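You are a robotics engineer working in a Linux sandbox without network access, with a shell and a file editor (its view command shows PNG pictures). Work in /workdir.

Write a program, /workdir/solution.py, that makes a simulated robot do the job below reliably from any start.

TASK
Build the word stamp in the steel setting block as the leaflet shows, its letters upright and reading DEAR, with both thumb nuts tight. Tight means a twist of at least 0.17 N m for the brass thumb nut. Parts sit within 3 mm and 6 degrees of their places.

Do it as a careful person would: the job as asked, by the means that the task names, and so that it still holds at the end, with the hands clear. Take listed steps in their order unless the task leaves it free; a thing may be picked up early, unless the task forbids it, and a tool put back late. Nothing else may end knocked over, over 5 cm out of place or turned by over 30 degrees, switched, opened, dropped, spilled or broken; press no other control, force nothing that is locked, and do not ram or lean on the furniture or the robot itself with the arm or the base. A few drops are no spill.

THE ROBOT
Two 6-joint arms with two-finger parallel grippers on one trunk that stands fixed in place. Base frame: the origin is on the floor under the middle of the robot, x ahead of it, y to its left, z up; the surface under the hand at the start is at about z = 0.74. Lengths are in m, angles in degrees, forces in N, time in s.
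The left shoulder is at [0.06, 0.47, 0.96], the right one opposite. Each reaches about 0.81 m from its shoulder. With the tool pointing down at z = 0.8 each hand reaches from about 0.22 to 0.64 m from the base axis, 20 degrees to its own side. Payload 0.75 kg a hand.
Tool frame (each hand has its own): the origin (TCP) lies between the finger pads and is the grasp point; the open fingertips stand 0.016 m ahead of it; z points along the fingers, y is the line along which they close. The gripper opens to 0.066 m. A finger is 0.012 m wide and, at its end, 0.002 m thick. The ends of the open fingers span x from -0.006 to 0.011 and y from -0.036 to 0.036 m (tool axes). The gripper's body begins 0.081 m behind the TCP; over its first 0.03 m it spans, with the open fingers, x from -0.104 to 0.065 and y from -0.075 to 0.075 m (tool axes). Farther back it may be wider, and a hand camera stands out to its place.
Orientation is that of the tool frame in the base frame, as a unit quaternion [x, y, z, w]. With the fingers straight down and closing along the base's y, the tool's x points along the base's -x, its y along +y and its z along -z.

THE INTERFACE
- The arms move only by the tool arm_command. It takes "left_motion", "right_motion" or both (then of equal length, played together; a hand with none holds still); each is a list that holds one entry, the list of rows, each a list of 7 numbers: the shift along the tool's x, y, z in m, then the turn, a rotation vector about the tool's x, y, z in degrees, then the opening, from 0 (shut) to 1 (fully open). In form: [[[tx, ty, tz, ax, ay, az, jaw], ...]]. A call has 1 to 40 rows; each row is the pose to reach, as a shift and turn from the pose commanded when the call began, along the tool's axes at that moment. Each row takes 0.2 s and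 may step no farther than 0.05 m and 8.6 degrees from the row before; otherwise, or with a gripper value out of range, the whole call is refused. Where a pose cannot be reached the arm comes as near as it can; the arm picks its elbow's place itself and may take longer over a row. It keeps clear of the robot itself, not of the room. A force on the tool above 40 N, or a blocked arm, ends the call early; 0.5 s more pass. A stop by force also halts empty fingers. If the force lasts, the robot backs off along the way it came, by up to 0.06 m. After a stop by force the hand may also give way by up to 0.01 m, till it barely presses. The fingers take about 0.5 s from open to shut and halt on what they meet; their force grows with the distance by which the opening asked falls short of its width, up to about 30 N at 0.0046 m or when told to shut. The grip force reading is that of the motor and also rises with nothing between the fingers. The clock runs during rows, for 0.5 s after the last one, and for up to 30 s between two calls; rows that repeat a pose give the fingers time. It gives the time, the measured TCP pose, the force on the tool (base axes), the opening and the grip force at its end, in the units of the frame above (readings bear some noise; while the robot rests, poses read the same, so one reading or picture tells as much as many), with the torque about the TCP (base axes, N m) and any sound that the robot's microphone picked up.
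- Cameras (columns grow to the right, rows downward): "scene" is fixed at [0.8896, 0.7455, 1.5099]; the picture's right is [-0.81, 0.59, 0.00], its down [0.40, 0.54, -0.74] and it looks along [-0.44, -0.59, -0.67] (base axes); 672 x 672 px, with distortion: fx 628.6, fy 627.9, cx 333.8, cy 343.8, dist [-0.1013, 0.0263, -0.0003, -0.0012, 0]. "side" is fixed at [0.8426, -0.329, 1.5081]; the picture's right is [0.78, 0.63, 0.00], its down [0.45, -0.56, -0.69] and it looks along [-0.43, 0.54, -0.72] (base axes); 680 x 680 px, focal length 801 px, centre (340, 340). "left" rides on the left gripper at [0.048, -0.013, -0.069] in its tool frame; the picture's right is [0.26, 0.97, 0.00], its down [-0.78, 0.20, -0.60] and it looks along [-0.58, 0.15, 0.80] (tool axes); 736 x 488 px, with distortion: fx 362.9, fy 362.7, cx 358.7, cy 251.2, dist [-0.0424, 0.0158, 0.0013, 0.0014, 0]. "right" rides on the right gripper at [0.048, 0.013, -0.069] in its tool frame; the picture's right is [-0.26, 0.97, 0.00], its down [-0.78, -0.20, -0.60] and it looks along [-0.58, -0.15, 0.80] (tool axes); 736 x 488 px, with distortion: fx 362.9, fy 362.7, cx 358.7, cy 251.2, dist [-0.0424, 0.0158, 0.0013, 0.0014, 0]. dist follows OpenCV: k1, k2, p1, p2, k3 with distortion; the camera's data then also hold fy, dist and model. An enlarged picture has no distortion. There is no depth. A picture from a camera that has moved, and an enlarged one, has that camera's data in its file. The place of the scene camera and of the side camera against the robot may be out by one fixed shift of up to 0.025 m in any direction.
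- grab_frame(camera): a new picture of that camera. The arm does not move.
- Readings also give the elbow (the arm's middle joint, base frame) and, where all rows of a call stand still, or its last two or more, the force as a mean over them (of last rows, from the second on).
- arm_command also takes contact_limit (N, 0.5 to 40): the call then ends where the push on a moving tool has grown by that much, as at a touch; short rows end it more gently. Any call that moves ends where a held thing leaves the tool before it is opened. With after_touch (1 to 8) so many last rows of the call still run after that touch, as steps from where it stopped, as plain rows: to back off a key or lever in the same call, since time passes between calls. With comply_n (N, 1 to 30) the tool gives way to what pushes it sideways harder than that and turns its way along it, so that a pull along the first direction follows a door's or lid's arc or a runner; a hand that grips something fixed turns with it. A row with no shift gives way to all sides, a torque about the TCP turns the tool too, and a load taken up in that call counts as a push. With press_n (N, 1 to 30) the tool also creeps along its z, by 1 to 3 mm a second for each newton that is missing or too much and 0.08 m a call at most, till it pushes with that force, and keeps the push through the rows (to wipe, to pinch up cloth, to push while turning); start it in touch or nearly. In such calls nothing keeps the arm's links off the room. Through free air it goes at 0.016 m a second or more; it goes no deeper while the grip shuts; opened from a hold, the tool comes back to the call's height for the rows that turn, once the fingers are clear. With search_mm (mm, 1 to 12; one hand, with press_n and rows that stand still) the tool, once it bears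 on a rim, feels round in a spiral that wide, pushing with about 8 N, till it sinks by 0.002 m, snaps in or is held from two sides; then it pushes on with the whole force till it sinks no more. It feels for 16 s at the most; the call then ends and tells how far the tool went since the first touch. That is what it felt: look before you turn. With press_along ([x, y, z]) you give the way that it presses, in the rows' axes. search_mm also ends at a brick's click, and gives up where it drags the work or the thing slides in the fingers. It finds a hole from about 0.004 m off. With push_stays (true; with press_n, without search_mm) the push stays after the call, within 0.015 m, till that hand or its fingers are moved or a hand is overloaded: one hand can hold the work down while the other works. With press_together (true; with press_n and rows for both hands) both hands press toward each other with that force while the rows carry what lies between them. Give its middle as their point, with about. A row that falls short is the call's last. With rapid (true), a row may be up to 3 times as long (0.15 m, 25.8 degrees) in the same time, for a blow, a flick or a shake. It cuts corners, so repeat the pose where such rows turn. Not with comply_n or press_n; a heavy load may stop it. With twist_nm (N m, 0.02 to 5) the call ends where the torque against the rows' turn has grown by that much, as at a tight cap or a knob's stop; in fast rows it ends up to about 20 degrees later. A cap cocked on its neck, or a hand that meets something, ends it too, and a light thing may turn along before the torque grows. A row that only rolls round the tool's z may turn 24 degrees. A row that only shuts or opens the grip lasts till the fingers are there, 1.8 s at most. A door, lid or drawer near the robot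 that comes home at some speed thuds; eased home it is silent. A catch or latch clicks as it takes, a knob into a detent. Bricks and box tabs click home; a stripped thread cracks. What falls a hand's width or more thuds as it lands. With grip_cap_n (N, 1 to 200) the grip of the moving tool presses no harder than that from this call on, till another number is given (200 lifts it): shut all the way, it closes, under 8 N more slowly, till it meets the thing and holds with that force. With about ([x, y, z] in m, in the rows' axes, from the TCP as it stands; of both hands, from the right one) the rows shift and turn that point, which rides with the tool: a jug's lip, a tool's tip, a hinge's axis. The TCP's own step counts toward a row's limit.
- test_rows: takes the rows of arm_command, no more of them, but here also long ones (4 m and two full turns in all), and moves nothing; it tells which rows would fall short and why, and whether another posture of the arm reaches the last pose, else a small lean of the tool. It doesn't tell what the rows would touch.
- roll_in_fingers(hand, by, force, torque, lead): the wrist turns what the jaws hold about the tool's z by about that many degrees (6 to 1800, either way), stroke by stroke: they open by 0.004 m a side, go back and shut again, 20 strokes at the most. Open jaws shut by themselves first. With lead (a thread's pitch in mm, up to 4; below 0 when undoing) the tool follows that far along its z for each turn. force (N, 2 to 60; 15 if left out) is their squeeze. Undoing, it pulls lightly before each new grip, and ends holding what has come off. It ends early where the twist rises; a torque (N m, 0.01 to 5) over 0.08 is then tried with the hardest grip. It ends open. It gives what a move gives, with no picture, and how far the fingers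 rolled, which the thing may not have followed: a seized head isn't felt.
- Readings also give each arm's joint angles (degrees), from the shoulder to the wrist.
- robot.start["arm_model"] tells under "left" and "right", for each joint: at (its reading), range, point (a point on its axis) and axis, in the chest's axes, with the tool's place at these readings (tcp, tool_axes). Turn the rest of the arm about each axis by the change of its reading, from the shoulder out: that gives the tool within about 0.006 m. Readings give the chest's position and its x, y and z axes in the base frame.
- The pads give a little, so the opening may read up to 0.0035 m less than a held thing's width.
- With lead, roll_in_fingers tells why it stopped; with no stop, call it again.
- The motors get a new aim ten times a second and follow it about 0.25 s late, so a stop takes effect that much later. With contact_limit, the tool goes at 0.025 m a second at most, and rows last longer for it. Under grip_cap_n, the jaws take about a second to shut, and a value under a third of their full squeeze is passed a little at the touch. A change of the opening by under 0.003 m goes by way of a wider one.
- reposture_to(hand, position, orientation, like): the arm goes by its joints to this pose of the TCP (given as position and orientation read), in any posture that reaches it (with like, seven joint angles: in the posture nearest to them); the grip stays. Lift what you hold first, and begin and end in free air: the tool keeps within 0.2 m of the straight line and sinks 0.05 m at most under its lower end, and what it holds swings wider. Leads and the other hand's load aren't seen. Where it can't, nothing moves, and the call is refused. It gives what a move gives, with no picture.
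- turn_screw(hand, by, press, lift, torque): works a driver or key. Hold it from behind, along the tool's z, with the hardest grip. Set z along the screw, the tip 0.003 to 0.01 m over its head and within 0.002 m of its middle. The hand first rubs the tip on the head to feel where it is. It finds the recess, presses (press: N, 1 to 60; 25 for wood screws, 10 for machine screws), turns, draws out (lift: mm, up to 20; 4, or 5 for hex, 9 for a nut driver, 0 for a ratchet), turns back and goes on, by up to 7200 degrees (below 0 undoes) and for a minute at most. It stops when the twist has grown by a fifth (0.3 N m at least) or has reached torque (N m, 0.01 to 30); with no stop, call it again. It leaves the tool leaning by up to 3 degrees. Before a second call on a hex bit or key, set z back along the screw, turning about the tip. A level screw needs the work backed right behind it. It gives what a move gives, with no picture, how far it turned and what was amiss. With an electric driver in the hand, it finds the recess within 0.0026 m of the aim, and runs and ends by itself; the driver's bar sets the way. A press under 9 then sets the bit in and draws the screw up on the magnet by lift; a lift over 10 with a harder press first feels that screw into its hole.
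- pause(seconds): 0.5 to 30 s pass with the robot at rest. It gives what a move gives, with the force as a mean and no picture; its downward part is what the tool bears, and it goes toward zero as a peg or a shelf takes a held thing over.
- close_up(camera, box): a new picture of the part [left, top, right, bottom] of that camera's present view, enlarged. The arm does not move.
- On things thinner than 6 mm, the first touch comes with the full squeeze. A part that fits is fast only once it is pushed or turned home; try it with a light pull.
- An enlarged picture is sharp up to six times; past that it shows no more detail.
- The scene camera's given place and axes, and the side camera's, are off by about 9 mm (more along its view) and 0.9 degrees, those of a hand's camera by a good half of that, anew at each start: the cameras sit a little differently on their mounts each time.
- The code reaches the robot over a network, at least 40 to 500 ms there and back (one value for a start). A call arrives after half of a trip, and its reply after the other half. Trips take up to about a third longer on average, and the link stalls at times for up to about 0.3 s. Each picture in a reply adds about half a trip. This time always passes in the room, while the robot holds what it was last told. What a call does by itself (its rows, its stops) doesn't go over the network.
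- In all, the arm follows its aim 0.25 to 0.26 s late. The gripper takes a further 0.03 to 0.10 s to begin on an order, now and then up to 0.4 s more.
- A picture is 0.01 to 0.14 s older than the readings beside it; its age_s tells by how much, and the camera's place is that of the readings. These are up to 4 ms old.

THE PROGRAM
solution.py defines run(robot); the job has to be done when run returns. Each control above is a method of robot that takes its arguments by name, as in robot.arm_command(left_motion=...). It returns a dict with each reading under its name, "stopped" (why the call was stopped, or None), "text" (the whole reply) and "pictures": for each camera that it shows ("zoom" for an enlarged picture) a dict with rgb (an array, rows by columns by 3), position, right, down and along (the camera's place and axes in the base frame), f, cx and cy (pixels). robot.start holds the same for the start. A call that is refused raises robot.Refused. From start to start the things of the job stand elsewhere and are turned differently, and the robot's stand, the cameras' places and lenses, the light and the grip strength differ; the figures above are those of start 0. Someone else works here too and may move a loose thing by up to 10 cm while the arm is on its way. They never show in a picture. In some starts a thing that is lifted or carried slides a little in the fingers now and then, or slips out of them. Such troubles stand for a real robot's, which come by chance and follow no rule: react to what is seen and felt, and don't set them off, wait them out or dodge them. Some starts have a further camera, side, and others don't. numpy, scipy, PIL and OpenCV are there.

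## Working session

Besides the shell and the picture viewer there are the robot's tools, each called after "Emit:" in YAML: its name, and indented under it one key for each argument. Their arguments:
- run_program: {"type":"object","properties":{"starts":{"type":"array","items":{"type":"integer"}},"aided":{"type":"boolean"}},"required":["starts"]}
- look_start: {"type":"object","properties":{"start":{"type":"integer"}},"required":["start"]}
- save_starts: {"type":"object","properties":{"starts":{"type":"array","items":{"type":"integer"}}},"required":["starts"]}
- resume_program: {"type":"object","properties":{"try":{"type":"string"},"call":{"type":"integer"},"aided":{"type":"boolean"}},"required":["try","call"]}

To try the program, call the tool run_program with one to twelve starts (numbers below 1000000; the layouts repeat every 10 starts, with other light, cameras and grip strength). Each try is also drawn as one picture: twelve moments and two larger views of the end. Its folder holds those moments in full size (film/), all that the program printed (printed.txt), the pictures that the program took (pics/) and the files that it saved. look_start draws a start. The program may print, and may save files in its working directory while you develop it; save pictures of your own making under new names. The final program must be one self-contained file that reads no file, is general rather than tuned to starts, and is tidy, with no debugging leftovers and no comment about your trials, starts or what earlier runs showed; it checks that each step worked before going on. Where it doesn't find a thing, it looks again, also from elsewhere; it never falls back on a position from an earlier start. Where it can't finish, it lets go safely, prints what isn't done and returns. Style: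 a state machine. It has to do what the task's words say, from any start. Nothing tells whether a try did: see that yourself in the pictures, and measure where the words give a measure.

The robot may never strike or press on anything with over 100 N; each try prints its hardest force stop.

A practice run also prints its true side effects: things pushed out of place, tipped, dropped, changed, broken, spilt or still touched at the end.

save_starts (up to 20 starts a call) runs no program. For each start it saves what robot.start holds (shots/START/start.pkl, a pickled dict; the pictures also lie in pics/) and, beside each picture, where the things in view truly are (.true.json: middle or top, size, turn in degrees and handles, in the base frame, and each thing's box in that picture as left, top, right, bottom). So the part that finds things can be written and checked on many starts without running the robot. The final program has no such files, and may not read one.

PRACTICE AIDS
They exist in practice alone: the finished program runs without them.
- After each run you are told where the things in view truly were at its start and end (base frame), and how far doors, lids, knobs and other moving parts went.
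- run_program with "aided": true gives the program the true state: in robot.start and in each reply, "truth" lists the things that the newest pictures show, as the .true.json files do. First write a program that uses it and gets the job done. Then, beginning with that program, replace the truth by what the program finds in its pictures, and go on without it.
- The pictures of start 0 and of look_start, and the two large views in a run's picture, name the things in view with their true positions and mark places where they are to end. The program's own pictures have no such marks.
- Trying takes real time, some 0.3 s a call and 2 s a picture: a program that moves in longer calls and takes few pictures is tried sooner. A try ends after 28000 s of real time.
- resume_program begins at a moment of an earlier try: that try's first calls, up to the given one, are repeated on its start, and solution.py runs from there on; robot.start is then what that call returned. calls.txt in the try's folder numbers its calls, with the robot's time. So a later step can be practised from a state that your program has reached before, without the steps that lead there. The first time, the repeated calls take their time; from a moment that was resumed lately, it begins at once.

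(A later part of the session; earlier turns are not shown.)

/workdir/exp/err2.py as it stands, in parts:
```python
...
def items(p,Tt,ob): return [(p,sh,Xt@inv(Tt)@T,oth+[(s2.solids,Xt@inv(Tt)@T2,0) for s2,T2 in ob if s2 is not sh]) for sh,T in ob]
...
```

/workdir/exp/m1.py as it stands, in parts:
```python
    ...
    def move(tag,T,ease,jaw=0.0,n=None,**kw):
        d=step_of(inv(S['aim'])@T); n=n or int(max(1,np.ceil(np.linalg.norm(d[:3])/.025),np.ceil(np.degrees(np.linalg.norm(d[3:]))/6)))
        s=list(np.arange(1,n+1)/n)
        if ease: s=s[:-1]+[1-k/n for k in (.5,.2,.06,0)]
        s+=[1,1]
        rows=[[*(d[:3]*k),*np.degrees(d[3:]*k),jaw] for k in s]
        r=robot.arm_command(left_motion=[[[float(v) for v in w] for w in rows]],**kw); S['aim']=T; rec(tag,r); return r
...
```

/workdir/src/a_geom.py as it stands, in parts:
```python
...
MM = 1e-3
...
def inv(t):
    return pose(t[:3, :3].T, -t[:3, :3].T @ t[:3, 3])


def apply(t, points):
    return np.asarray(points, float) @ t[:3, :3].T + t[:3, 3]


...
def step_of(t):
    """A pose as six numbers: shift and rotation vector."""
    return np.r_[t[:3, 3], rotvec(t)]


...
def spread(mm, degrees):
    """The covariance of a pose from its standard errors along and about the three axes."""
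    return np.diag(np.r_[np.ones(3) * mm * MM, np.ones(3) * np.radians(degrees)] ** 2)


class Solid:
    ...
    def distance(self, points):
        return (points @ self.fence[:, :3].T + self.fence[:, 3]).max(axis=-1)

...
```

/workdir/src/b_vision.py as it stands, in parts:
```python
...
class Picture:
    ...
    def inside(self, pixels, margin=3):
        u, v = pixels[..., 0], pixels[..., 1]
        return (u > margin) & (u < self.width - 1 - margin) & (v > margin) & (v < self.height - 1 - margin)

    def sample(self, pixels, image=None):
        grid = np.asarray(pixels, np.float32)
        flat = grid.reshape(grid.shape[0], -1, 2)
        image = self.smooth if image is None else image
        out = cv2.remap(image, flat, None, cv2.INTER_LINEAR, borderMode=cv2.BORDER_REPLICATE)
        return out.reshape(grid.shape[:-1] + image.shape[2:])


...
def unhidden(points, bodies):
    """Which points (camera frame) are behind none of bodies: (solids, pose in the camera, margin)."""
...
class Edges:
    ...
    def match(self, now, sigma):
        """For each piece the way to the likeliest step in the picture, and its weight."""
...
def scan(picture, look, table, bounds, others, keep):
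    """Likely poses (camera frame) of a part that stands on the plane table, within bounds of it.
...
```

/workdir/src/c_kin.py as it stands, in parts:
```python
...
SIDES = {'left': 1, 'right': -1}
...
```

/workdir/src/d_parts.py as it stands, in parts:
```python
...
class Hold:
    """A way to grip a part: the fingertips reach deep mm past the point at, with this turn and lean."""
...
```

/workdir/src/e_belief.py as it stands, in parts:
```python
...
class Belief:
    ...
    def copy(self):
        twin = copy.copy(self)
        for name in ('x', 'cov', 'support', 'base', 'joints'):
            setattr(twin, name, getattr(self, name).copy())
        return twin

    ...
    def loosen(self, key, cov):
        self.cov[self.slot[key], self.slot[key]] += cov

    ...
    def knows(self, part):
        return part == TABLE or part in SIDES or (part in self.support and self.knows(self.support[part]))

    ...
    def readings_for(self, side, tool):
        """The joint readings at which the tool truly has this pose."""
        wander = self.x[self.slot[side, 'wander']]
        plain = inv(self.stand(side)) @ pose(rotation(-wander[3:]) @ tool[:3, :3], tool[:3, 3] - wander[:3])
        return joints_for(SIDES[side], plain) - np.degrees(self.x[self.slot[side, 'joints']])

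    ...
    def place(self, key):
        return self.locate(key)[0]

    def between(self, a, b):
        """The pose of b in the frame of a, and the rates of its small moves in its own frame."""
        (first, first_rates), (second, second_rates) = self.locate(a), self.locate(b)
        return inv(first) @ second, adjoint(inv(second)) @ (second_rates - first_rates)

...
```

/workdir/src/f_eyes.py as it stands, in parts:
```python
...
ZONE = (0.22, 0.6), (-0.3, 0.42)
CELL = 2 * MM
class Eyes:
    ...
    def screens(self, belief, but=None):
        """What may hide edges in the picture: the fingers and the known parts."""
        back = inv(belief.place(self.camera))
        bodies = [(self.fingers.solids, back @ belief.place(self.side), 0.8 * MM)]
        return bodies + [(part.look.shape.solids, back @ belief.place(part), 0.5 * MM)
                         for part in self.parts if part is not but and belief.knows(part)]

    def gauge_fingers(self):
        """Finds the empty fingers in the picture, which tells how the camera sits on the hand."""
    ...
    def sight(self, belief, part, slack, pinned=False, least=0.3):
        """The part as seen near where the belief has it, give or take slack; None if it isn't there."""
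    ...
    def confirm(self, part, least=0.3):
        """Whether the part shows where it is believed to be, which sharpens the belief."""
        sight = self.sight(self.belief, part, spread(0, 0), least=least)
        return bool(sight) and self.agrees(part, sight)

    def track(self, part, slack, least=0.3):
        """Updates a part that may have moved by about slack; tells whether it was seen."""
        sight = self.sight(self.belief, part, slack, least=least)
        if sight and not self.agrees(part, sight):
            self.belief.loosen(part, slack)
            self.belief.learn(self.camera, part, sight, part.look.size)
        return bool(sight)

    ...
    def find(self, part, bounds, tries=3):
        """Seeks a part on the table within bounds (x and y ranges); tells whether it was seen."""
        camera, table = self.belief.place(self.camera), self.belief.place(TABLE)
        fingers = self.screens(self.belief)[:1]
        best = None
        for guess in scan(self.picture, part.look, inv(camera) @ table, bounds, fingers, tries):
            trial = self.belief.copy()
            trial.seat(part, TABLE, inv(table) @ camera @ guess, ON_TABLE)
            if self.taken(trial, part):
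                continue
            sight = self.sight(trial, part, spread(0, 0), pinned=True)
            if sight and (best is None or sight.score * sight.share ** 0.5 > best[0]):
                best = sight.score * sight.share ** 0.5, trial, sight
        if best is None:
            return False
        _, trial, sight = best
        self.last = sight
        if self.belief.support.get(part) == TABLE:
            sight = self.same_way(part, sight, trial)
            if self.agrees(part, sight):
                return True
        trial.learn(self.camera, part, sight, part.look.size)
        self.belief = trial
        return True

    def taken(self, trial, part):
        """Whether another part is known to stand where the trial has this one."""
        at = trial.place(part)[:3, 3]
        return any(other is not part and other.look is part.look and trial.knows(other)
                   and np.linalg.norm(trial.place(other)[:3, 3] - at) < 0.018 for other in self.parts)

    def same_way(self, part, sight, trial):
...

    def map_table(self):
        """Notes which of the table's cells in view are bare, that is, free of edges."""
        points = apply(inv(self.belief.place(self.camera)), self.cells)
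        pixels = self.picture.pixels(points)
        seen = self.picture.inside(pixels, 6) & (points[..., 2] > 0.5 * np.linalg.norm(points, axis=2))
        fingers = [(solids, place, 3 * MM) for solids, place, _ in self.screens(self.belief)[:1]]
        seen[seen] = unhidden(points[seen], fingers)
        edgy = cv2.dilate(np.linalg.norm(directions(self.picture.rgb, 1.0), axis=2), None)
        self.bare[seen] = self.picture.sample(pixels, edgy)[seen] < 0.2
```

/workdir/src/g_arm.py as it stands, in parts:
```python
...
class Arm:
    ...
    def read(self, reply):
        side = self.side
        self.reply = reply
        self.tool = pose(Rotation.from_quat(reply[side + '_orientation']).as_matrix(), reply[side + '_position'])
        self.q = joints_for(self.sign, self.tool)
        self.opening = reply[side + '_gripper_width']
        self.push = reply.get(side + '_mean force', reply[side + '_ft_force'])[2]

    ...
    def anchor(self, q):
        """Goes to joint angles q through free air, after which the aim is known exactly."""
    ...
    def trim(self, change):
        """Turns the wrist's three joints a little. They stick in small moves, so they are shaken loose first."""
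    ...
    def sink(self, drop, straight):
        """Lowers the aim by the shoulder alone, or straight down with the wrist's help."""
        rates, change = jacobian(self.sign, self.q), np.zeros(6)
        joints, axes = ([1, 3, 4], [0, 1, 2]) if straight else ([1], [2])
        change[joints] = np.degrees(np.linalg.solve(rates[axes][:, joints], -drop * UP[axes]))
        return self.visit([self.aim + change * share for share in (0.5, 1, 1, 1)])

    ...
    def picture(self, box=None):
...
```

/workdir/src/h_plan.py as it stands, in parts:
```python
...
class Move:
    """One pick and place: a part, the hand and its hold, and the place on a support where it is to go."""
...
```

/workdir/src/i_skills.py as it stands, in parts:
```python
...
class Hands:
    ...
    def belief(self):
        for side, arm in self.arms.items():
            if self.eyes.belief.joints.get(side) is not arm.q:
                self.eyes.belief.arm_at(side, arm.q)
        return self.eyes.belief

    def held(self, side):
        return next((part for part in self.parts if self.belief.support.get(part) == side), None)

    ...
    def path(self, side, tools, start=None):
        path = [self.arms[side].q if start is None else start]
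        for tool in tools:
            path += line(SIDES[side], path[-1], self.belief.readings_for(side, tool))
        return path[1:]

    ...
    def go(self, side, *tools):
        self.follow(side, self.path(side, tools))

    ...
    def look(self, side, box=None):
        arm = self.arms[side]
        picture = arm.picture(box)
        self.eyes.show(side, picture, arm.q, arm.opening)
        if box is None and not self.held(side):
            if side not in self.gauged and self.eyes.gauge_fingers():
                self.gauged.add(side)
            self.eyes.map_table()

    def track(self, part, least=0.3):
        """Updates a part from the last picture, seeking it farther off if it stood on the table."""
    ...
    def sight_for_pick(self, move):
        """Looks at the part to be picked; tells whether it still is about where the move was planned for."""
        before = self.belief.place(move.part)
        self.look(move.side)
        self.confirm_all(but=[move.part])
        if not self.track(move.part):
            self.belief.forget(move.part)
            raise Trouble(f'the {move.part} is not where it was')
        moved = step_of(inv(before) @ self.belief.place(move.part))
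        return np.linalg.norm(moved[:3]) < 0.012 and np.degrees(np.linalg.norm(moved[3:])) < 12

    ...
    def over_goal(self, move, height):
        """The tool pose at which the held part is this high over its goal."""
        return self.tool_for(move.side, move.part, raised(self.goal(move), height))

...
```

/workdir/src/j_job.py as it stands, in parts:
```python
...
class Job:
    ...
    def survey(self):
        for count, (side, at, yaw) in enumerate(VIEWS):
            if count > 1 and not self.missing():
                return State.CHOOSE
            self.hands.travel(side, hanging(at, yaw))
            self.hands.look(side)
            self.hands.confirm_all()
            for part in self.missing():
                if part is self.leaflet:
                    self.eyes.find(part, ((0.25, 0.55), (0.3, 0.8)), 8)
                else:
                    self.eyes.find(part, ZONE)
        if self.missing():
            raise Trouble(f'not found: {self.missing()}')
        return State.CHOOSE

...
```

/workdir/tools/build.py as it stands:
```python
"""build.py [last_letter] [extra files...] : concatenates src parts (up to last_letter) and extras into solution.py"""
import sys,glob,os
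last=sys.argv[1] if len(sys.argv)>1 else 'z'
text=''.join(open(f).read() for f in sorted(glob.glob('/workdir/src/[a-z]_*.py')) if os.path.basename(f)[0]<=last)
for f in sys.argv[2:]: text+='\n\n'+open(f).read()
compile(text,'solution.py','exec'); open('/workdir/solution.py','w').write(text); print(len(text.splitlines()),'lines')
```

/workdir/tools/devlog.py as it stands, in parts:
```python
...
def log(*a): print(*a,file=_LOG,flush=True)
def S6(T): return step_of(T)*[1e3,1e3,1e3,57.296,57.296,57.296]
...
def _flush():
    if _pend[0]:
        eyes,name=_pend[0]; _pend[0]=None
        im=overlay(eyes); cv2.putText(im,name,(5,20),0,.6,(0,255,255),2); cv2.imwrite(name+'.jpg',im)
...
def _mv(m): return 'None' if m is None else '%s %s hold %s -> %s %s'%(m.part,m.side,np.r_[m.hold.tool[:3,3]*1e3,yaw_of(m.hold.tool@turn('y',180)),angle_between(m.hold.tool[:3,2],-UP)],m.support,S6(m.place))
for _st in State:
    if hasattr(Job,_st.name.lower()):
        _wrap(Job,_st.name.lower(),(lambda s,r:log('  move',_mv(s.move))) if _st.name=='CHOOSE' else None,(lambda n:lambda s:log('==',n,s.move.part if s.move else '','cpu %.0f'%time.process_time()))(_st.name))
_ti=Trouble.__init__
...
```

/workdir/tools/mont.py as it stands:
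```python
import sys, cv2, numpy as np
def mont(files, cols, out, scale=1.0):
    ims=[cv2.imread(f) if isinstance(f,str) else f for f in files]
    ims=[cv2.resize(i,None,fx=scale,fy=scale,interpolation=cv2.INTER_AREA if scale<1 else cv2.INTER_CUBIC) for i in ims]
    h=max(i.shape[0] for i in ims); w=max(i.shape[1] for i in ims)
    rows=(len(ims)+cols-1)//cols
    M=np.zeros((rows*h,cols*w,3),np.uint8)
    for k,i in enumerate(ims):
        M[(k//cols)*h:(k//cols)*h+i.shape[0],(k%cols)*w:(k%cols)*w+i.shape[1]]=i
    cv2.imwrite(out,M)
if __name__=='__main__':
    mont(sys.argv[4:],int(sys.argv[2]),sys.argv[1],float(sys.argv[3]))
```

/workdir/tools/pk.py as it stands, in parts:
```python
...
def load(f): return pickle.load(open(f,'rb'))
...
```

View /workdir/view/m.png

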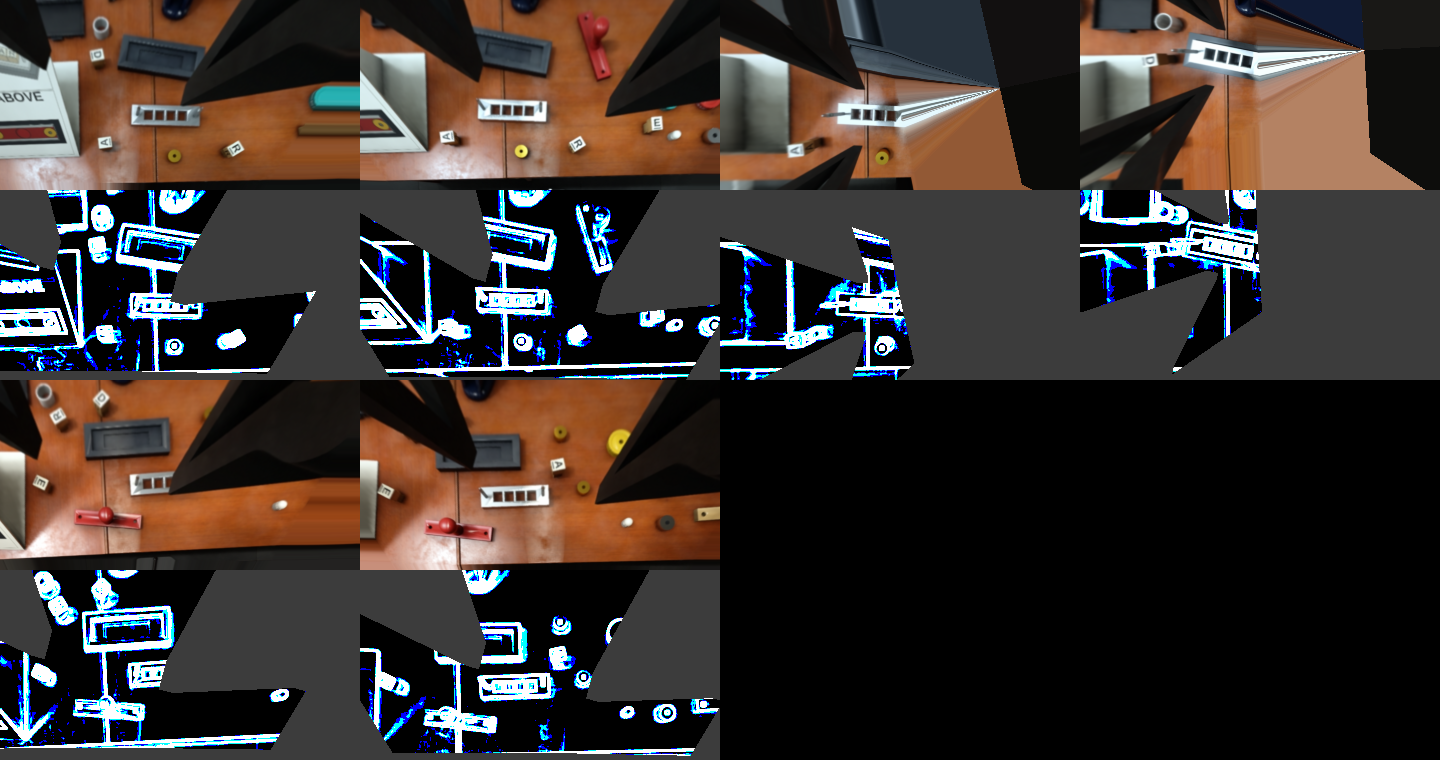

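```bash
cd /workdir; python - <<'E'
import re
p='src/f_eyes.py'; s=open(p).read()
a=s.index('    def map_table(self):')
s=s[:a]+'''    def map_table(self):
        """Notes which of the table's cells in view are bare: of even colour, or taken only by the job's parts."""
        points = apply(inv(self.belief.place(self.camera)), self.cells)
        pixels, ranges = self.picture.pixels(points), np.linalg.norm(points, axis=2)
        seen = self.picture.inside(pixels, 6) & (points[..., 2] > 0.5 * ranges)
        fingers, *parts = [(solids, place, 5 * MM) for solids, place, _ in self.screens(self.belief, self.parts[-1])]
        seen[seen] = unhidden(points[seen], [fingers])
        if seen.any():
            blur = 0.6 * CELL * self.picture.f[0] / np.median(ranges[seen])
            flat = self.picture.sample(pixels, cv2.GaussianBlur(self.picture.rgb, (0, 0), blur))
            light, dark = cv2.dilate(flat, None), cv2.erode(flat, None)
            even = (light - dark).max(axis=2) < 0.18 * (25 + light.max(axis=2))
            self.bare[seen] = even[seen] | ~unhidden(points[seen], parts)
'''
s=s.replace('''        fingers = self.screens(self.belief)[:1]
        best = None
        for guess in scan(self.picture, part.look, inv(camera) @ table, bounds, fingers, tries):''','''        best = None
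        for guess in scan(self.picture, part.look, inv(camera) @ table, bounds, self.screens(self.belief, part), tries):''')
s=s.replace('''            if sight and (best is None or''','''            if sight and sight.score > 0.62 and (best is None or''')
s=s.replace('''        at = trial.place(part)[:3, 3]
        return any(other is not part and other.look is part.look and trial.knows(other)
                   and np.linalg.norm(trial.place(other)[:3, 3] - at) < 0.018 for other in self.parts)
''','''        core = apply(trial.place(part), (0, 0, 7 * MM))
        return any(solid.distance(apply(inv(trial.place(other)), core)) < 4 * MM
                   for other in self.parts if other is not part and trial.knows(other) for solid in other.bulk)
''')
open(p,'w').write(s)
p='src/i_skills.py'; s=open(p).read()
s=s.replace('''        if box is None and not self.held(side):
            if side not in self.gauged and self.eyes.gauge_fingers():
                self.gauged.add(side)
            self.eyes.map_table()
''','''        if box is None and not self.held(side) and side not in self.gauged and self.eyes.gauge_fingers():
            self.gauged.add(side)
''')
s=s.replace('''        moved = step_of(inv(before) @ self.belief.place(move.part))
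''','''        self.eyes.map_table()
        moved = step_of(inv(before) @ self.belief.place(move.part))
''')
open(p,'w').write(s)
p='src/j_job.py'; s=open(p).read()
s=s.replace('''                    self.eyes.find(part, ZONE)
''','''                    self.eyes.find(part, ZONE)
            self.eyes.map_table()
''')
open(p,'w').write(s)
E
python tools/build.py z tools/devlog.py
```

```text
1698 lines
```

Emit:
run_program:
  starts: [30,39]

```text
start 30: the program ran to its end; ended at 382 s after 213 calls; force stops 0; side effects: stamp e is still touched; picture: runs/021_start30/film.png
truly, at the start (base frame, m): steel setting block middle [0.481, 0.105, 0.748], turned -102.0 degrees; letter frame middle [0.368, 0.099, 0.765], turned 87.0 degrees; letter block middle [0.478, 0.227, 0.756], turned -171.0 degrees; letter block middle [0.331, -0.166, 0.756], turned -86.0 degrees; letter block middle [0.314, 0.216, 0.756], turned 6.0 degrees; letter block middle [0.297, -0.02, 0.756], turned -150.0 degrees; red stamp handle middle [0.493, -0.062, 0.768], turned 17.0 degrees; brass thumb nut middle [0.442, -0.136, 0.747], turned -88.0 degrees; brass thumb nut middle [0.289, 0.085, 0.747], turned -176.0 degrees; teal cipher disc middle [0.39, -0.205, 0.746], turned 12.0 degrees; white end cap middle [0.315, -0.215, 0.75], turned 90.0 degrees; yellow cipher disc middle [0.47, -0.205, 0.746], turned 137.0 degrees; pencil middle [0.621, -0.04, 0.827], turned 91.0 degrees; colored pencil middle [0.621, -0.031, 0.826], turned 90.0 degrees; colored pencil middle [0.621, -0.023, 0.827], turned 89.0 degrees; red cipher disc middle [0.39, -0.285, 0.746], turned -176.0 degrees
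truly, at the end (base frame, m): steel setting block middle [0.481, 0.105, 0.748], turned -102.0 degrees; letter frame middle [0.48, 0.106, 0.775], turned 78.0 degrees; letter block middle [0.487, 0.137, 0.763], turned -101.0 degrees; letter block middle [0.479, 0.116, 0.779], turned -101.0 degrees; letter block middle [0.314, 0.216, 0.756], turned 6.0 degrees; letter block middle [0.297, -0.02, 0.756], turned -150.0 degrees; red stamp handle middle [0.493, -0.062, 0.768], turned 17.0 degrees; brass thumb nut middle [0.442, -0.136, 0.747], turned -88.0 degrees; brass thumb nut middle [0.289, 0.085, 0.747], turned -176.0 degrees; used-up tape core middle [0.545, 0.22, 0.749], turned 90.0 degrees; tape spool middle [0.617, 0.061, 0.784], turned 160.0 degrees; tape roll middle [0.621, 0.06, 0.783], turned 160.0 degrees; tape dispenser middle [0.618, 0.061, 0.768], turned 160.0 degrees; black pen middle [0.632, 0.146, 0.745], turned 22.0 degrees; pen cap middle [0.654, 0.091, 0.745], turned 22.0 degrees; eraser middle [0.637, 0.013, 0.749], turned 146.0 degrees
truly, parts that move: ink pad lid turns from 0 (shut) to 178 (open) degrees: 178 at the start, 178 to 178 on the way, 178 at the end
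insert: the letter E does not go in

start 39: the program ran to its end; ended at 425 s after 206 calls; force stops 0; side effects: stamp a is still touched; picture: runs/021_start39/film.png
truly, at the start (base frame, m): steel setting block middle [0.455, 0.17, 0.748], turned -90.0 degrees; letter frame middle [0.369, 0.102, 0.765], turned -89.0 degrees; letter block middle [0.516, 0.213, 0.756], turned -138.0 degrees; letter block middle [0.376, 0.332, 0.756], turned 151.0 degrees; letter block middle [0.418, 0.019, 0.756], turned -170.0 degrees; letter block middle [0.492, 0.293, 0.756], turned 28.0 degrees; red stamp handle middle [0.307, 0.214, 0.768], turned -98.0 degrees; brass thumb nut middle [0.383, -0.03, 0.747], turned 19.0 degrees; brass thumb nut middle [0.489, 0.012, 0.747], turned -103.0 degrees; teal cipher disc middle [0.39, -0.105, 0.746], turned 12.0 degrees; white end cap middle [0.315, -0.115, 0.75], turned 90.0 degrees; yellow cipher disc middle [0.47, -0.105, 0.746], turned 137.0 degrees; red cipher disc middle [0.39, -0.185, 0.746], turned -176.0 degrees; steel knurled nut middle [0.312, -0.19, 0.747], turned 90.0 degrees; purple cipher disc middle [0.47, -0.185, 0.746], turned -82.0 degrees; pencil middle [0.621, 0.06, 0.827], turned 91.0 degrees
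truly, at the end (base frame, m): steel setting block middle [0.455, 0.17, 0.748], turned -90.0 degrees; letter frame middle [0.455, 0.171, 0.775], turned -90.0 degrees; letter block middle [0.454, 0.203, 0.763], turned -90.0 degrees; letter block middle [0.454, 0.182, 0.763], turned -90.0 degrees; letter block middle [0.453, 0.161, 0.778], turned -89.0 degrees; letter block middle [0.492, 0.293, 0.756], turned 28.0 degrees; red stamp handle middle [0.307, 0.214, 0.768], turned -98.0 degrees; brass thumb nut middle [0.383, -0.03, 0.747], turned 19.0 degrees; brass thumb nut middle [0.489, 0.012, 0.747], turned -103.0 degrees; tape spool middle [0.617, 0.161, 0.784], turned 160.0 degrees; tape roll middle [0.621, 0.16, 0.783], turned 160.0 degrees; tape dispenser middle [0.618, 0.161, 0.768], turned 160.0 degrees; used-up tape core middle [0.545, 0.32, 0.749], turned 90.0 degrees; colored pencil middle [0.621, 0.077, 0.827], turned 89.0 degrees; colored pencil middle [0.621, 0.069, 0.826], turned 90.0 degrees; eraser middle [0.637, 0.113, 0.749], turned 146.0 degrees
truly, parts that move: ink pad lid turns from 0 (shut) to 178 (open) degrees: 178 at the start, 178 to 178 on the way, 178 at the end
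insert: the letter A does not go in
```

```bash
cd /workdir; grep -n "==" runs/021_start30/log.txt | tr '\n' ';'; echo; awk '/== INSERT letter D/,/== CHOOSE letter D cpu 6/' runs/021_start30/log.txt | cut -c1-150 | head -80
```

```text
5:== SURVEY  cpu 1;27:== CHOOSE  cpu 22;29:== PICK frame cpu 23;61:== INSERT frame cpu 26;112:== VERIFY frame cpu 29;118:== CHOOSE frame cpu 29;120:== PICK letter D cpu 30;151:== SET_DOWN letter D cpu 33;170:== CHOOSE letter D cpu 34;172:== PICK letter D cpu 34;195:== INSERT letter D cpu 37;285:== VERIFY letter D cpu 41;293:== CHOOSE letter D cpu 42;295:== PICK letter E cpu 42;323:== SET_DOWN letter E cpu 45;339:== CHOOSE letter E cpu 46;341:== PICK letter E cpu 46;366:== INSERT letter E cpu 49;
== INSERT letter D cpu 37
   #83 t171 l arm_ xyz [484.5 140.4 823.7] F [-4.02  2.47  0.3 ] w 22.7 g 33 
  look v084 left 
     sight letter D ok 0.94/0.71 paint moved [-0.25 -0.45  0.22 -1.07  0.09 -1.05]
      -> letter D on left [  -0.05   -0.39   35.39    0.93 -179.6    -1.15] chi 2
     sight setting block ok 0.88/0.36 paint moved [-0.76  0.3   0.44 -0.06 -0.31  0.14]
      -> setting block on table [482.85 109.98  -0.02   0.02   0.01  78.82] chi 9
     sight frame ok 0.83/0.47 paint moved [ 0.42  0.03  0.29  0.16 -0.35  0.14]
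      -> frame on setting block [ 0.5   0.27  9.68 -0.37  0.03  0.08] chi 4
   #85 t174 l arm_ xyz [486.  136.9 823.6] F [0.61 0.11 1.32] w 22.7 g 33 
   #86 t176 l arm_ xyz [483.1 139.1 808. ] F [ 0.45 -0.32  1.55] w 22.7 g 33 
  look v087 left 
     sight letter D ok 0.96/0.70 paint moved [-0.13  0.1   0.22 -0.01 -0.06 -0.01]
      -> letter D on left [   0.02   -0.31   35.26    0.95 -179.67   -1.08] chi 1
      off letter D [ 4.   -0.87 -8.47] [-0.08 -0.04  0.03]
      trim [-0.45 -1.64  0.17]
   #88 t178 l arm_ xyz [488.  137.2 804.9] F [-4.8  3.2  0.6] w 22.7 g 33 
      off letter D [-4.31  0.61 -5.54] [0.1  1.6  0.26]
      trim [0.58 0.46 0.03]
   #89 t179 l arm_ xyz [486.2 136.3 804.1] F [ 0.7 -0.7  0.3] w 22.7 g 33 
      off letter D [-2.29  1.6  -4.71] [0.24 1.26 0.1 ]
      trim [0.03 0.28 0.09]
   #90 t181 l arm_ xyz [484.2 137.7 803.8] F [-5.3  3.5  0.2] w 22.7 g 33 
      off letter D [ 0.05  0.01 -4.42] [-0.06  0.72  0.09]
      trim [-0.01 -0.39  0.09]
   #91 t182 l arm_ xyz [486.2 136.1 804.2] F [ 0.7 -0.8  0.2] w 22.7 g 33 
      off letter D [-2.26  1.83 -4.83] [0.23 1.26 0.1 ]
      trim [-0.02  0.3   0.11]
   #92 t184 l arm_ xyz [485.5 136.4 804.1] F [-1.6  0.4 -0.2] w 22.7 g 33 
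      off letter D [-1.42  1.46 -4.73] [0.13 1.03 0.09]
      centred [-0.1   0.44]
      off letter D [ -1.42   1.46 -21.73] [0.13 1.03 0.09]
   #93 t185 l arm_ xyz [484.4 137.2 803. ] F [ 1.58 -0.97  1.01] w 22.7 g 33 
      off letter D [ -0.17   0.6  -20.63] [0.03 0.79 0.1 ]
   #94 t186 l arm_ xyz [483.5 137.7 801. ] F [-3.34  2.59  0.79] w 22.7 g 32 
      off letter D [  0.82   0.   -18.64] [-0.15  0.64  0.1 ]
   #95 t188 l arm_ xyz [483.5 138.2 799.3] F [-3.19  3.17  0.66] w 22.7 g 33 
      off letter D [  0.98  -0.57 -16.94] [-0.25  0.41  0.1 ]
   #96 t189 l arm_ xyz [483.6 138.1 799.1] F [-1.53  1.6   2.84] w 22.7 g 33 
      off letter D [  0.88  -0.47 -16.74] [-0.25  0.41  0.1 ]
   #97 t190 l arm_ xyz [483.7 138.  799.1] F [-4.79  3.92  4.88] w 22.7 g 33 
      off letter D [  0.78  -0.37 -16.74] [-0.25  0.41  0.1 ]
   #98 t192 l arm_ xyz [483.8 138.  799. ] F [-1.51  1.05  7.7 ] w 22.7 g 33 
      off letter D [  0.58  -0.35 -16.64] [-0.24  0.57  0.1 ]
   #99 t194 l arm_ xyz [482.2 137.  806.2] F [-0.4   0.56  1.09] w 22.7 g 33 
  look v100 left 
     sight letter D ok 0.97/0.70 paint moved [ 0.01  0.25  0.06  0.31 -0.1   0.28]
      -> letter D on left [   0.01   -0.22   35.24    0.83 -179.71   -0.91] chi 2
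      off letter D [ 4.95  1.22 -6.64] [ 0.07 -0.12  0.2 ]
      trim [-1.05 -1.35  0.59]
   #101 t196 l arm_ xyz [488.8 137.  803.8] F [-3.4  2.4  1.2] w 22.7 g 33 
      off letter D [-5.14  0.87 -4.5 ] [ 0.1   1.7  -0.24]
      trim [ 0.66  0.75 -0.5 ]
   #102 t197 l arm_ xyz [484.9 136.4 802.7] F [-2.6  2.1 -0.1] w 22.7 g 33 
      off letter D [-0.54  1.55 -3.33] [0.24 0.62 0.01]
      trim [-0.25  0.05  0.11]
   #103 t199 l arm_ xyz [485.8 138.6 801.9] F [-1.2  1.8 -0.4] w 22.7 g 32 
      off letter D [-1.55 -0.82 -2.58] [-0.06  0.82 -0.15]
      trim [ 0.43 -0.05 -0.33]
   #104 t200 l arm_ xyz [485.1 137.5 801.8] F [-4.6  3.4  0.7] w 22.6 g 33 
      off letter D [-0.79  0.33 -2.46] [0.01 0.73 0.01]
      centred [-0.09 -0.21]
      off letter D [ -0.79   0.33 -19.46] [0.01 0.73 0.01]
   #105 t201 l arm_ xyz [485.1 137.5 801.7] F [-0.3   0.39  0.89] w 22.6 g 34 
      off letter D [ -0.69   0.31 -19.36] [-0.01  0.57  0.01]
   #106 t203 l arm_ xyz [485.6 137.3 801.3] F [0.14 0.28 1.49] w 22.6 g 33 
      off letter D [ -1.33   0.59 -18.96] [0.09 0.8  0.01]
   #107 t204 l arm_ xyz [484.2 136.8 798.9] F [-2.81  2.    1.17] w 22.6 g 34 
      off letter D [  0.37   1.22 -16.52] [0.3  0.37 0.02]
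   #108 t205 l arm_ xyz [484.6 136.9 798.4] F [-3.17  2.48  2.95] w 22.6 g 33 
      off letter D [  0.02   1.05 -16.03] [ 0.21  0.3  -0.23]
   #109 t207 l arm_ xyz [484.9 137.1 798.4] F [-2.61  2.37  3.92] w 22.6 g 33 
      off letter D [ -0.28   0.85 -16.03] [ 0.21  0.3  -0.23]
   #110 t208 l arm_ xyz [486.  138.1 797.1] F [-2.22  2.31  3.07] w 22.6 g 33 
      off letter D [ -1.17  -0.3  -14.74] [ 0.02 -0.01 -0.32]
   #111 t210 l arm_ xyz [486.4 138.4 793.8] F [-0.38  0.7   2.89] w 22.6 g 33 
      off letter D [ -1.57  -0.7  -11.45] [-0.14 -0.   -0.24]
   #112 t211 l arm_ xyz [486.3 138.2 790.8] F [-0.57  0.96  2.58] w 22.6 g 33 
      off letter D [-1.46 -0.48 -8.45] [-0.14 -0.   -0.23]
   #113 t212 l arm_ xyz [486.5 138.  787.5] F [0.12 0.46 2.59] w 22.6 g 33 
```

```bash
cd /workdir; cat > tools/brief.py <<'E'
"""brief.py run [from] [to]: condensed log"""
import sys,re
L=open(sys.argv[1]+'/log.txt').read().split('\n'); a=int(sys.argv[2]) if len(sys.argv)>2 else 0; b=int(sys.argv[3]) if len(sys.argv)>3 else 10**9
n=0; last=''; out=[]
def sq(s): return re.sub(r'\s+',' ',s).replace('[ ','[').replace(' ]',']').strip()
for l in L:
    m=re.match(r'\s+#(\d+) t(\d+) (\w) (\w+) xyz (\[.*?\]) F (\[.*?\]) w (\S+) g (\S+) ?(.*)',l)
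    if m: n=int(m[1])
    if not a<=n<=b: continue
    if m:
        F=[float(v) for v in m[6][1:-1].split()]
        out.append('#%s%s F%.0f w%s %s'%(m[1],m[3],F[2],m[7],m[9][:70]))
    elif ' off ' in l:
        v=[float(x) for x in re.findall(r'-?\d+\.\d*',l)]
        t=' (%.1f %.1f %.1f|%.1f)'%(v[0],v[1],v[2],v[5])
        if out and not out[-1].endswith(t): out[-1]+=t
    elif 'trim' in l: out[-1]+=' T'
    elif 'centred' in l: out[-1]+=' C'+sq(l)[7:]
    else: out.append('\n'+sq(l)+'\n' if l.startswith('==') or '!!' in l else '\n'+sq(l))
print(re.sub(r'\n\s*;?\s*\n','\n','; '.join(out)).replace('; \n','\n'))
E
python tools/brief.py runs/021_start30 113 135; echo ......; python tools/brief.py runs/021_start30 158 300
```

```text
#113l F3 w22.6  (-1.6 -0.3 -5.2|-0.2); #114l F2 w22.6  (-1.4 -0.5 -1.6|-0.2); #115l F6 w22.6  (-1.6 -0.6 -0.4|-0.2); #116l F11 w22.6  (-1.9 -0.4 -0.3|-0.2); #117l F0 w29.8 ; #118l F-3 w29.8 ; #119l F-2 w65.5 
== VERIFY letter D cpu 41
look v120 left
sight setting block ok 0.84/0.56 paint moved [-0.75 -0.07 -0.54 0.16 0.15 -0.05]
-> setting block on table [482.95 109.86 -0.02 0.04 0.02 78.78] chi 5
sight frame ok 0.89/0.69 paint moved [0.49 0.62 0.98 0.42 -0.32 0.02]
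-> frame on setting block [0.59 0.45 9.87 -0.26 -0.07 0.1] chi 16
sight letter D ok 0.95/0.74 paint moved [1.22 -1.75 0.06 0.4 -0.52 0.84]
-> letter D on frame [32.16 -0.24 -3.07 0.12 -1.18 -178.97] chi 6
== CHOOSE letter D cpu 42
move letter E right hold [-0. 0. 35.5 0. 0.] -> table [360. 20. 0. 0. 0. 0.]
== PICK letter E cpu 42
; #121l F1 w65.5 ; #122l F1 w65.5 ; #123r F1 w66.0 
gauge True
look v124 right
sight letter E ok 0.95/1.00 paint moved [-2.97 -2.49 3.83 -1.13 1.45 -2.09]
-> letter E on table [335.78 -163.93 0.01 -0.01 0. -84.95] chi 6; #125r F2 w35.9 
look v126 right
sight letter E ok 0.94/1.00 paint moved [-0.07 0.39 0.18 -0.02 0.27 -0.47]
-> letter E on table [335.78 -163.98 0. -0. -0. -85.12] chi 1; #127r F2 w35.9  (-0.3 -0.5 -6.1|-0.2) T; #128r F1 w35.9  (-1.7 -1.3 -5.0|0.1) C [-0.21 0.34] (-1.7 -1.3 -5.0|0.1); #129r F1 w35.9  (-1.2 -0.7 -4.7|0.1); #130r F1 w35.9  (-0.4 0.3 -2.4|0.1); #131r F1 w35.9  (0.3 1.2 -1.0|0.1); #132r F1 w35.9  (1.0 1.4 0.3|0.1); #133r F3 w22.6 
== SET_DOWN letter E cpu 45
; #134r F1 w22.6 
look v135 right
sight letter E ok 0.94/0.80 paint moved [0.28 -0.69 -0.19 -1.07 0.09 -0.65]
-> letter E on right [1.34 -0.6 34.94 0.55 -179.86 -1.31] chi 1
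......
#158l F1 w22.9 
look v159 left
sight letter E ok 0.93/0.70 paint moved [0.12 -0.13 -0.09 -0.43 -0.01 0.12]
-> letter E on left [-0.04 -0.12 33.33 -0.08 -179.68 -0.75] chi 1 (2.2 0.9 -9.3|0.3) T; #160l F1 w22.9  (-6.0 1.8 -8.1|-0.2) T; #161l F0 w22.9  (-1.8 0.6 -6.7|-0.1) T; #162l F2 w22.9  (-1.5 1.2 -6.7|-0.5) T; #163l F0 w22.9  (-1.1 1.3 -6.6|-0.1) T; #164l F1 w22.9  (-3.1 2.3 -6.7|-0.2) T; #165l F1 w22.9  C [-1.35 0.85] (-1.6 2.6 -23.7|-0.3); #166l F0 w22.9  (-0.7 1.6 -22.6|-0.3); #167l F1 w22.9  (0.3 1.2 -21.5|-0.3); #168l F1 w22.9  (0.5 0.8 -20.8|-0.3); #169l F1 w22.9  (1.4 0.3 -18.4|-0.3); #170l F1 w22.9  (1.4 0.3 -18.1|-0.3); #171l F4 w22.9  (1.4 0.2 -16.9|-0.3); #172l F7 w22.9  (1.3 0.3 -16.8|-0.3); #173l F8 w22.9  (1.3 0.3 -16.8|-0.3); #174l F2 w22.9 
look v175 left
sight letter E ok 0.94/0.70 paint moved [0.19 0.02 -0.16 -0.14 -0.07 0.06]
-> letter E on left [-0.09 -0.12 33.36 -0.1 -179.7 -0.81] chi 0 (3.4 1.2 -7.2|0.3) T; #176l F2 w22.9  (-4.4 0.9 -5.4|-0.3) T; #177l F1 w22.9  (-2.1 1.6 -4.9|-0.2) T; #178l F0 w22.9  (-1.6 2.1 -4.4|-0.3) T; #179l F-1 w22.9  (-1.1 1.4 -3.3|-0.0) T; #180l F-0 w22.9  (0.0 -0.6 -3.3|-0.1) T; #181l F1 w22.9  C [0.93 -1.38] (-0.6 0.3 -20.6|-0.5); #182l F1 w22.9  (-0.5 0.4 -20.4|-0.5); #183l F1 w22.9  (0.1 -0.1 -18.2|-0.5); #184l F1 w22.9  (1.6 -0.9 -17.1|-0.5); #185l F3 w22.9  (1.5 -0.7 -16.9|-0.5); #186l F7 w22.9  (1.1 -0.4 -16.8|-0.5); #187l F2 w22.9 
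look v188 left
sight letter E ok 0.92/0.71 paint moved [-0.08 -0.38 0.11 -0.76 0.06 -0.14]
-> letter E on left [-0.07 -0.22 33.34 -0.07 -179.69 -1.09] chi 4 (3.7 0.8 -5.4|-0.1) T; #189l F1 w22.9  (-4.2 1.1 -5.0|0.0) T; #190l F0 w22.9  (-3.0 1.1 -4.8|-0.3) T; #191l F1 w22.9  (-1.1 -0.2 -4.6|0.1) T; #192l F1 w22.9  (-1.5 1.0 -4.5|0.0) C [-0.26 -0.04] (-1.5 1.0 -21.6|0.0); #193l F1 w22.9  (-1.1 1.0 -20.6|-0.0); #194l F1 w22.9  (0.2 -0.0 -18.9|-0.1); #195l F1 w22.9  (0.2 -0.0 -18.8|-0.1); #196l F3 w22.9  (1.3 0.1 -16.7|0.0); #197l F5 w22.9  (1.2 0.2 -16.7|-0.3); #198l F7 w22.9  (1.2 0.3 -16.6|-0.3); #199l F9 w22.9  (1.0 0.3 -16.6|-0.3); #200l F1 w22.9 
look v201 left
sight letter E ok 0.97/0.70 paint moved [0.07 0.04 -0.03 -0. -0.04 0.1]
-> letter E on left [-0.08 -0.2 33.34 -0.09 -179.7 -1.08] chi 0 (4.4 0.5 -5.1|-0.0) T; #202l F1 w22.9  (-4.1 1.5 -5.1|-0.2) T; #203l F-1 w22.9  (-2.1 0.7 -3.4|0.0) T; #204l F0 w22.9  (-1.3 1.6 -2.8|-0.3) T; #205l F-1 w22.9  (-1.7 1.2 -3.2|0.1) T; #206l F-0 w22.9  (0.8 -0.3 -3.7|-0.3) T; #207l F-0 w22.9  C [1.81 -1.17] (-0.1 0.6 -21.0|-0.3); #208l F1 w22.9  (-0.1 0.7 -21.0|-0.3); #209l F1 w22.9  (0.5 0.3 -19.1|-0.3); #210l F1 w22.9  (1.1 -0.1 -17.6|-0.3); #211l F1 w22.9  (1.3 0.0 -17.1|-0.3); #212l F6 w22.9  (0.9 0.3 -16.8|-0.3); #213l F7 w22.9  (0.9 0.3 -16.8|-0.3)
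!! TROUBLE the letter E does not go in
```

```bash
cd /workdir; python - <<'E'
p='tools/devlog.py'; s=open(p).read()
s=s.replace('''for _st in State:
''','''def _dump(job,state):
    B=job.eyes.belief; P=job.parts; ix=lambda k:P.index(k) if k in P else k; m=job.move
    plain=lambda o:{k:v for k,v in vars(o).items() if isinstance(v,(int,float,str,set,np.ndarray,np.floating))}
    pickle.dump(dict(x=B.x,cov=B.cov,support={ix(k):ix(v) for k,v in B.support.items()},base={ix(k):v for k,v in B.base.items()},joints=B.joints,bare=np.packbits(job.eyes.bare),
        arms={s:plain(a) for s,a in job.hands.arms.items()},hands=plain(job.hands),done=[ix(p) for p in job.done],state=state,
        move=m and (ix(m.part),m.side,m.part.holds.index(m.hold) if m.hold in m.part.holds else m.hold.__dict__,ix(m.support),m.place)),open('s%03d_%s.pkl'%(_N[0],state),'wb'))
class _Start:
    """robot whose start holds what a fresh Arm needs"""
    def __init__(s,robot,run):
        import json
        s._r=robot; s.start=dict(robot.start); s.start['pictures']={}
        for side in SIDES:
            d=json.load(open(run+'/pics/000_%s.json'%side)) if os.path.exists(run+'/pics/000_%s.json'%side) else json.load(open('/workdir/start0/pics/000_%s.json'%side)); d['rgb']=np.zeros((8,8,3)); s.start['pictures'][side]=d
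    def __getattr__(s,k): return getattr(s._r,k)
def load_job(robot,run,name):
    run='/workdir/runs/'+run; d=pickle.load(open(run+'/'+name+'.pkl','rb')); job=Job(_Start(robot,run)); P=job.parts; ix=lambda k:P[k] if isinstance(k,int) else k
    B=job.eyes.belief; B.x,B.cov,B.joints=d['x'],d['cov'],d['joints']; _N[0]=int(name[1:4])
    B.support={ix(k):ix(v) for k,v in d['support'].items()}; B.base={ix(k):v for k,v in d['base'].items()}
    job.eyes.bare=np.unpackbits(d['bare'])[:job.eyes.bare.size].reshape(job.eyes.bare.shape)>0
    for s,a in job.hands.arms.items():
        a.mount=B.base[s,'mount']
        if 'arms' in d: vars(a).update({k:v for k,v in d['arms'][s].items() if k not in('q','tool')})
    if 'arms' in d:
        vars(job.hands).update(d['hands']); job.done=[P[i] for i in d['done']]; m=d['move']
        if m:
            if isinstance(m[2],int): h=P[m[0]].holds[m[2]]
            else: h=Hold((0,0,0),0,0,0,0); vars(h).update(m[2])
            job.move=Move(P[m[0]],m[1],h,ix(m[3]),m[4])
        job.hands.look(m[1] if m else 'left')
    return job,d
for _st in State:
''')
s=s.replace("(lambda n:lambda s:log('==',n,s.move.part if s.move else '','cpu %.0f'%time.process_time()))","(lambda n:lambda s:(log('==',n,s.move.part if s.move else '','at',_N[0],'cpu %.0f'%time.process_time()),_dump(s,n)))")
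open(p,'w').write(s)
E
ls runs/021_start30/pics | head -8; sed -n 155,160p runs/021_start30/calls.txt
cat > exp/x_back.py <<'E'
def _run(robot):
    job,d=load_job(robot,'021_start30','v159'); H=job.hands; arm=H.arms['left']; arm.jaw=0; H.gauged={'left','right'}; H.parked={'right'}
    part=job.letters[1]; frame=job.frame
    sup,seats=job.seats(part); move=Move(part,'left',part.holds[0],sup,seats[0])
    arm.anchor(H.belief.readings_for('left',H.over_goal(move,0.045)))
    H.go('left',H.over_goal(move,0.024))
    H.look('left'); H.track(part); H.eyes.confirm(frame,.04); H.eyes.confirm(job.letters[0],.04)
    def probe(tag):
        H.look('left'); B=H.belief.copy(); pred=B.between(frame,part)[0]; keep=H.eyes.belief
        H.eyes.belief=B; B.loosen(('left','wander'),spread(2,.5))
        ok=[H.eyes.confirm(p,.04) for p in (part,frame,job.letters[0],job.block)]
        got=H.eyes.belief.between(frame,part)[0]; dT=H.eyes.belief.place('left')@inv(keep.place('left'))
        log('PROBE',tag,ok,'pred',S6(inv(move.place)@pred)[[0,1,2,5]],'seen-pred',S6(inv(pred)@got),'q',arm.q,'aim-q',arm.aim-arm.q)
        _flush(); H.eyes.belief=keep
    probe('start')
    for c in ((0,-1.6,0),(0,.5,0),(0,.5,0),(0,1,0),(1,0,0),(-1,0,0),(0,-1,0)):
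        arm.trim(np.array(c,float)); probe(str(c))
    arm.sink(.002,False); probe('sink')
    H.go('left',H.over_goal(move,0.04)); probe('up')
    H.go('left',H.over_goal(move,0.024)); probe('down')
E
python tools/build.py z tools/devlog.py exp/x_back.py
```

```text
000_left.json
000_left.png
000_right.json
000_right.png
000_scene.json
000_scene.png
000_side.json
000_side.png
155 301.8 s arm_command
156 301.8 s grab_frame
157 304.7 s arm_command
158 306.3 s arm_command
159 306.3 s grab_frame
160 308.4 s arm_command
1750 lines
```

Emit:
resume_program:
  try: "021_start30"
  call: 158

```text
start 30: the program ran to its end; ended at 333 s after 24 calls; force stops 0; side effects: stamp e is still touched; picture: runs/022_start30/film.png
truly, at the start (base frame, m): steel setting block middle [0.481, 0.105, 0.748], turned -102.0 degrees; letter frame middle [0.368, 0.099, 0.765], turned 87.0 degrees; letter block middle [0.478, 0.227, 0.756], turned -171.0 degrees; letter block middle [0.331, -0.166, 0.756], turned -86.0 degrees; letter block middle [0.314, 0.216, 0.756], turned 6.0 degrees; letter block middle [0.297, -0.02, 0.756], turned -150.0 degrees; red stamp handle middle [0.493, -0.062, 0.768], turned 17.0 degrees; brass thumb nut middle [0.442, -0.136, 0.747], turned -88.0 degrees; brass thumb nut middle [0.289, 0.085, 0.747], turned -176.0 degrees; teal cipher disc middle [0.39, -0.205, 0.746], turned 12.0 degrees; white end cap middle [0.315, -0.215, 0.75], turned 90.0 degrees; yellow cipher disc middle [0.47, -0.205, 0.746], turned 137.0 degrees; pencil middle [0.621, -0.04, 0.827], turned 91.0 degrees; colored pencil middle [0.621, -0.031, 0.826], turned 90.0 degrees; colored pencil middle [0.621, -0.023, 0.827], turned 89.0 degrees; red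 cipher disc middle [0.39, -0.285, 0.746], turned -176.0 degrees
truly, at the end (base frame, m): steel setting block middle [0.481, 0.105, 0.748], turned -102.0 degrees; letter frame middle [0.481, 0.105, 0.775], turned 79.0 degrees; letter block middle [0.487, 0.14, 0.775], turned -102.0 degrees; letter block middle [0.481, 0.115, 0.79], turned -102.0 degrees; letter block middle [0.314, 0.216, 0.756], turned 6.0 degrees; letter block middle [0.297, -0.02, 0.756], turned -150.0 degrees; red stamp handle middle [0.493, -0.062, 0.768], turned 17.0 degrees; brass thumb nut middle [0.442, -0.136, 0.747], turned -88.0 degrees; brass thumb nut middle [0.289, 0.085, 0.747], turned -176.0 degrees; used-up tape core middle [0.545, 0.22, 0.749], turned 90.0 degrees; tape spool middle [0.617, 0.061, 0.784], turned 160.0 degrees; tape roll middle [0.621, 0.06, 0.783], turned 160.0 degrees; tape dispenser middle [0.618, 0.061, 0.768], turned 160.0 degrees; black pen middle [0.632, 0.146, 0.745], turned 22.0 degrees; pen cap middle [0.654, 0.091, 0.745], turned 22.0 degrees; eraser middle [0.637, 0.013, 0.749], turned 146.0 degrees
truly, parts that move: ink pad lid turns from 0 (shut) to 178 (open) degrees: 178 at the start, 178 to 178 on the way, 178 at the end
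```

```bash
cd /workdir; grep PROBE runs/022_start30/log.txt | sed 's/  */ /g'; python tools/mont.py view/m.png 2 0.85 runs/021_start30/v159.jpg runs/021_start30/v087.jpg  runs/021_start30/v120.jpg runs/021_start30/v156.jpg
```

```text
PROBE start [np.True_, np.True_, False, np.True_] pred [ 0.71 -1.74 21.8 0.27] seen-pred [-1.11 -0.38 -0.49 0.1 -0.42 -0.29] q [ 39.65 48.86 62.65 1.7 67.59 -60.9 ] aim-q [-0.33 -0.35 -0.51 0.08 0.11 -0.05]
PROBE (0, -1.6, 0) [np.True_, np.True_, False, np.True_] pred [ 3.27 3.44 20.26 0.23] seen-pred [-1.3 -0.1 -0.22 -0.18 -0.23 -0.37] q [ 39.66 48.95 62.83 1.6 65.84 -60.89] aim-q [-0.34 -0.43 -0.69 0.1 0.2 -0.13]
PROBE (0, 0.5, 0) [np.True_, np.True_, False, np.True_] pred [ 2.98 3.87 18.81 0.2 ] seen-pred [-1.09 -0.32 -0.15 -0.13 -0.26 -0.36] q [ 39.61 49.06 62.91 1.6 65.56 -60.96] aim-q [-0.29 -0.54 -0.77 -0. 0.85 -0.05]
PROBE (0, 0.5, 0) [np.True_, np.True_, False, np.True_] pred [ 2.14 2.11 18.7 0.23] seen-pred [-1.16 -0.22 -0.26 0.01 -0.45 -0.36] q [ 39.62 49.08 62.88 1.61 66.07 -60.93] aim-q [-0.3 -0.56 -0.74 -0.01 0.32 -0.15]
PROBE (0, 1, 0) [np.True_, np.True_, False, np.True_] pred [-0.12 -1.89 18.52 0.24] seen-pred [-1.15 0.01 -0.21 0.13 -0.41 -0.32] q [ 39.62 49.07 62.93 1.58 67.13 -60.91] aim-q [-0.3 -0.55 -0.79 0.02 0.14 -0.14]
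PROBE (1, 0, 0) [np.True_, np.True_, False, np.True_] pred [ 2.42 -3.09 18.95 0.52] seen-pred [-1.11 -0.11 -0.58 0.16 -0.39 -0.35] q [ 39.59 49.09 62.8 2.38 67.26 -60.96] aim-q [-0.27 -0.57 -0.66 0.2 -0.1 -0.07]
PROBE (-1, 0, 0) [np.True_, np.True_, False, np.True_] pred [-1.95 -1.19 17.03 0.08] seen-pred [-1.2 -0.21 -0.51 0.2 -0.37 -0.28] q [ 39.56 49.15 63.08 1.21 66.9 -60.98] aim-q [-0.24 -0.63 -0.94 0.31 0.38 -0.09]
PROBE (0, -1, 0) [np.True_, np.True_, False, np.True_] pred [ 0.93 2.84 17.09 0.11] seen-pred [-0.98 -0.08 -0.31 0.08 -0.36 -0.3 ] q [ 39.54 49.11 63.15 1.41 65.61 -61.05] aim-q [-0.22 -0.6 -1.01 0.03 0.32 -0.05]
PROBE sink [np.True_, np.True_, False, np.True_] pred [ 0.93 2.84 16.99 0.11] seen-pred [-0.99 -0.06 -0.3 0.09 -0.35 -0.29] q [ 39.55 49.12 63.15 1.4 65.6 -61.05] aim-q [-0.22 -0.4 -1.01 0.04 0.33 -0.05]
PROBE up [np.True_, np.True_, False, np.True_] pred [-0.62 -3.23 36.39 -0.12] seen-pred [-1.13 0.09 -0.58 0.08 -0.18 -0.29] q [ 39.56 48.04 61.3 1.76 70.67 -61.4 ] aim-q [-0.33 -1.82 -1.7 0.46 0.64 -0.43]
PROBE down [np.True_, np.True_, False, np.True_] pred [ 2.43 -0.91 27.48 -0.25] seen-pred [-1.25 -0.07 -0.46 -0.05 -0.33 -0.33] q [ 39.54 49.14 60.95 2.21 69.43 -61.71] aim-q [-0.29 -0.33 -0.86 0.12 -0.2 -0.12]
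```

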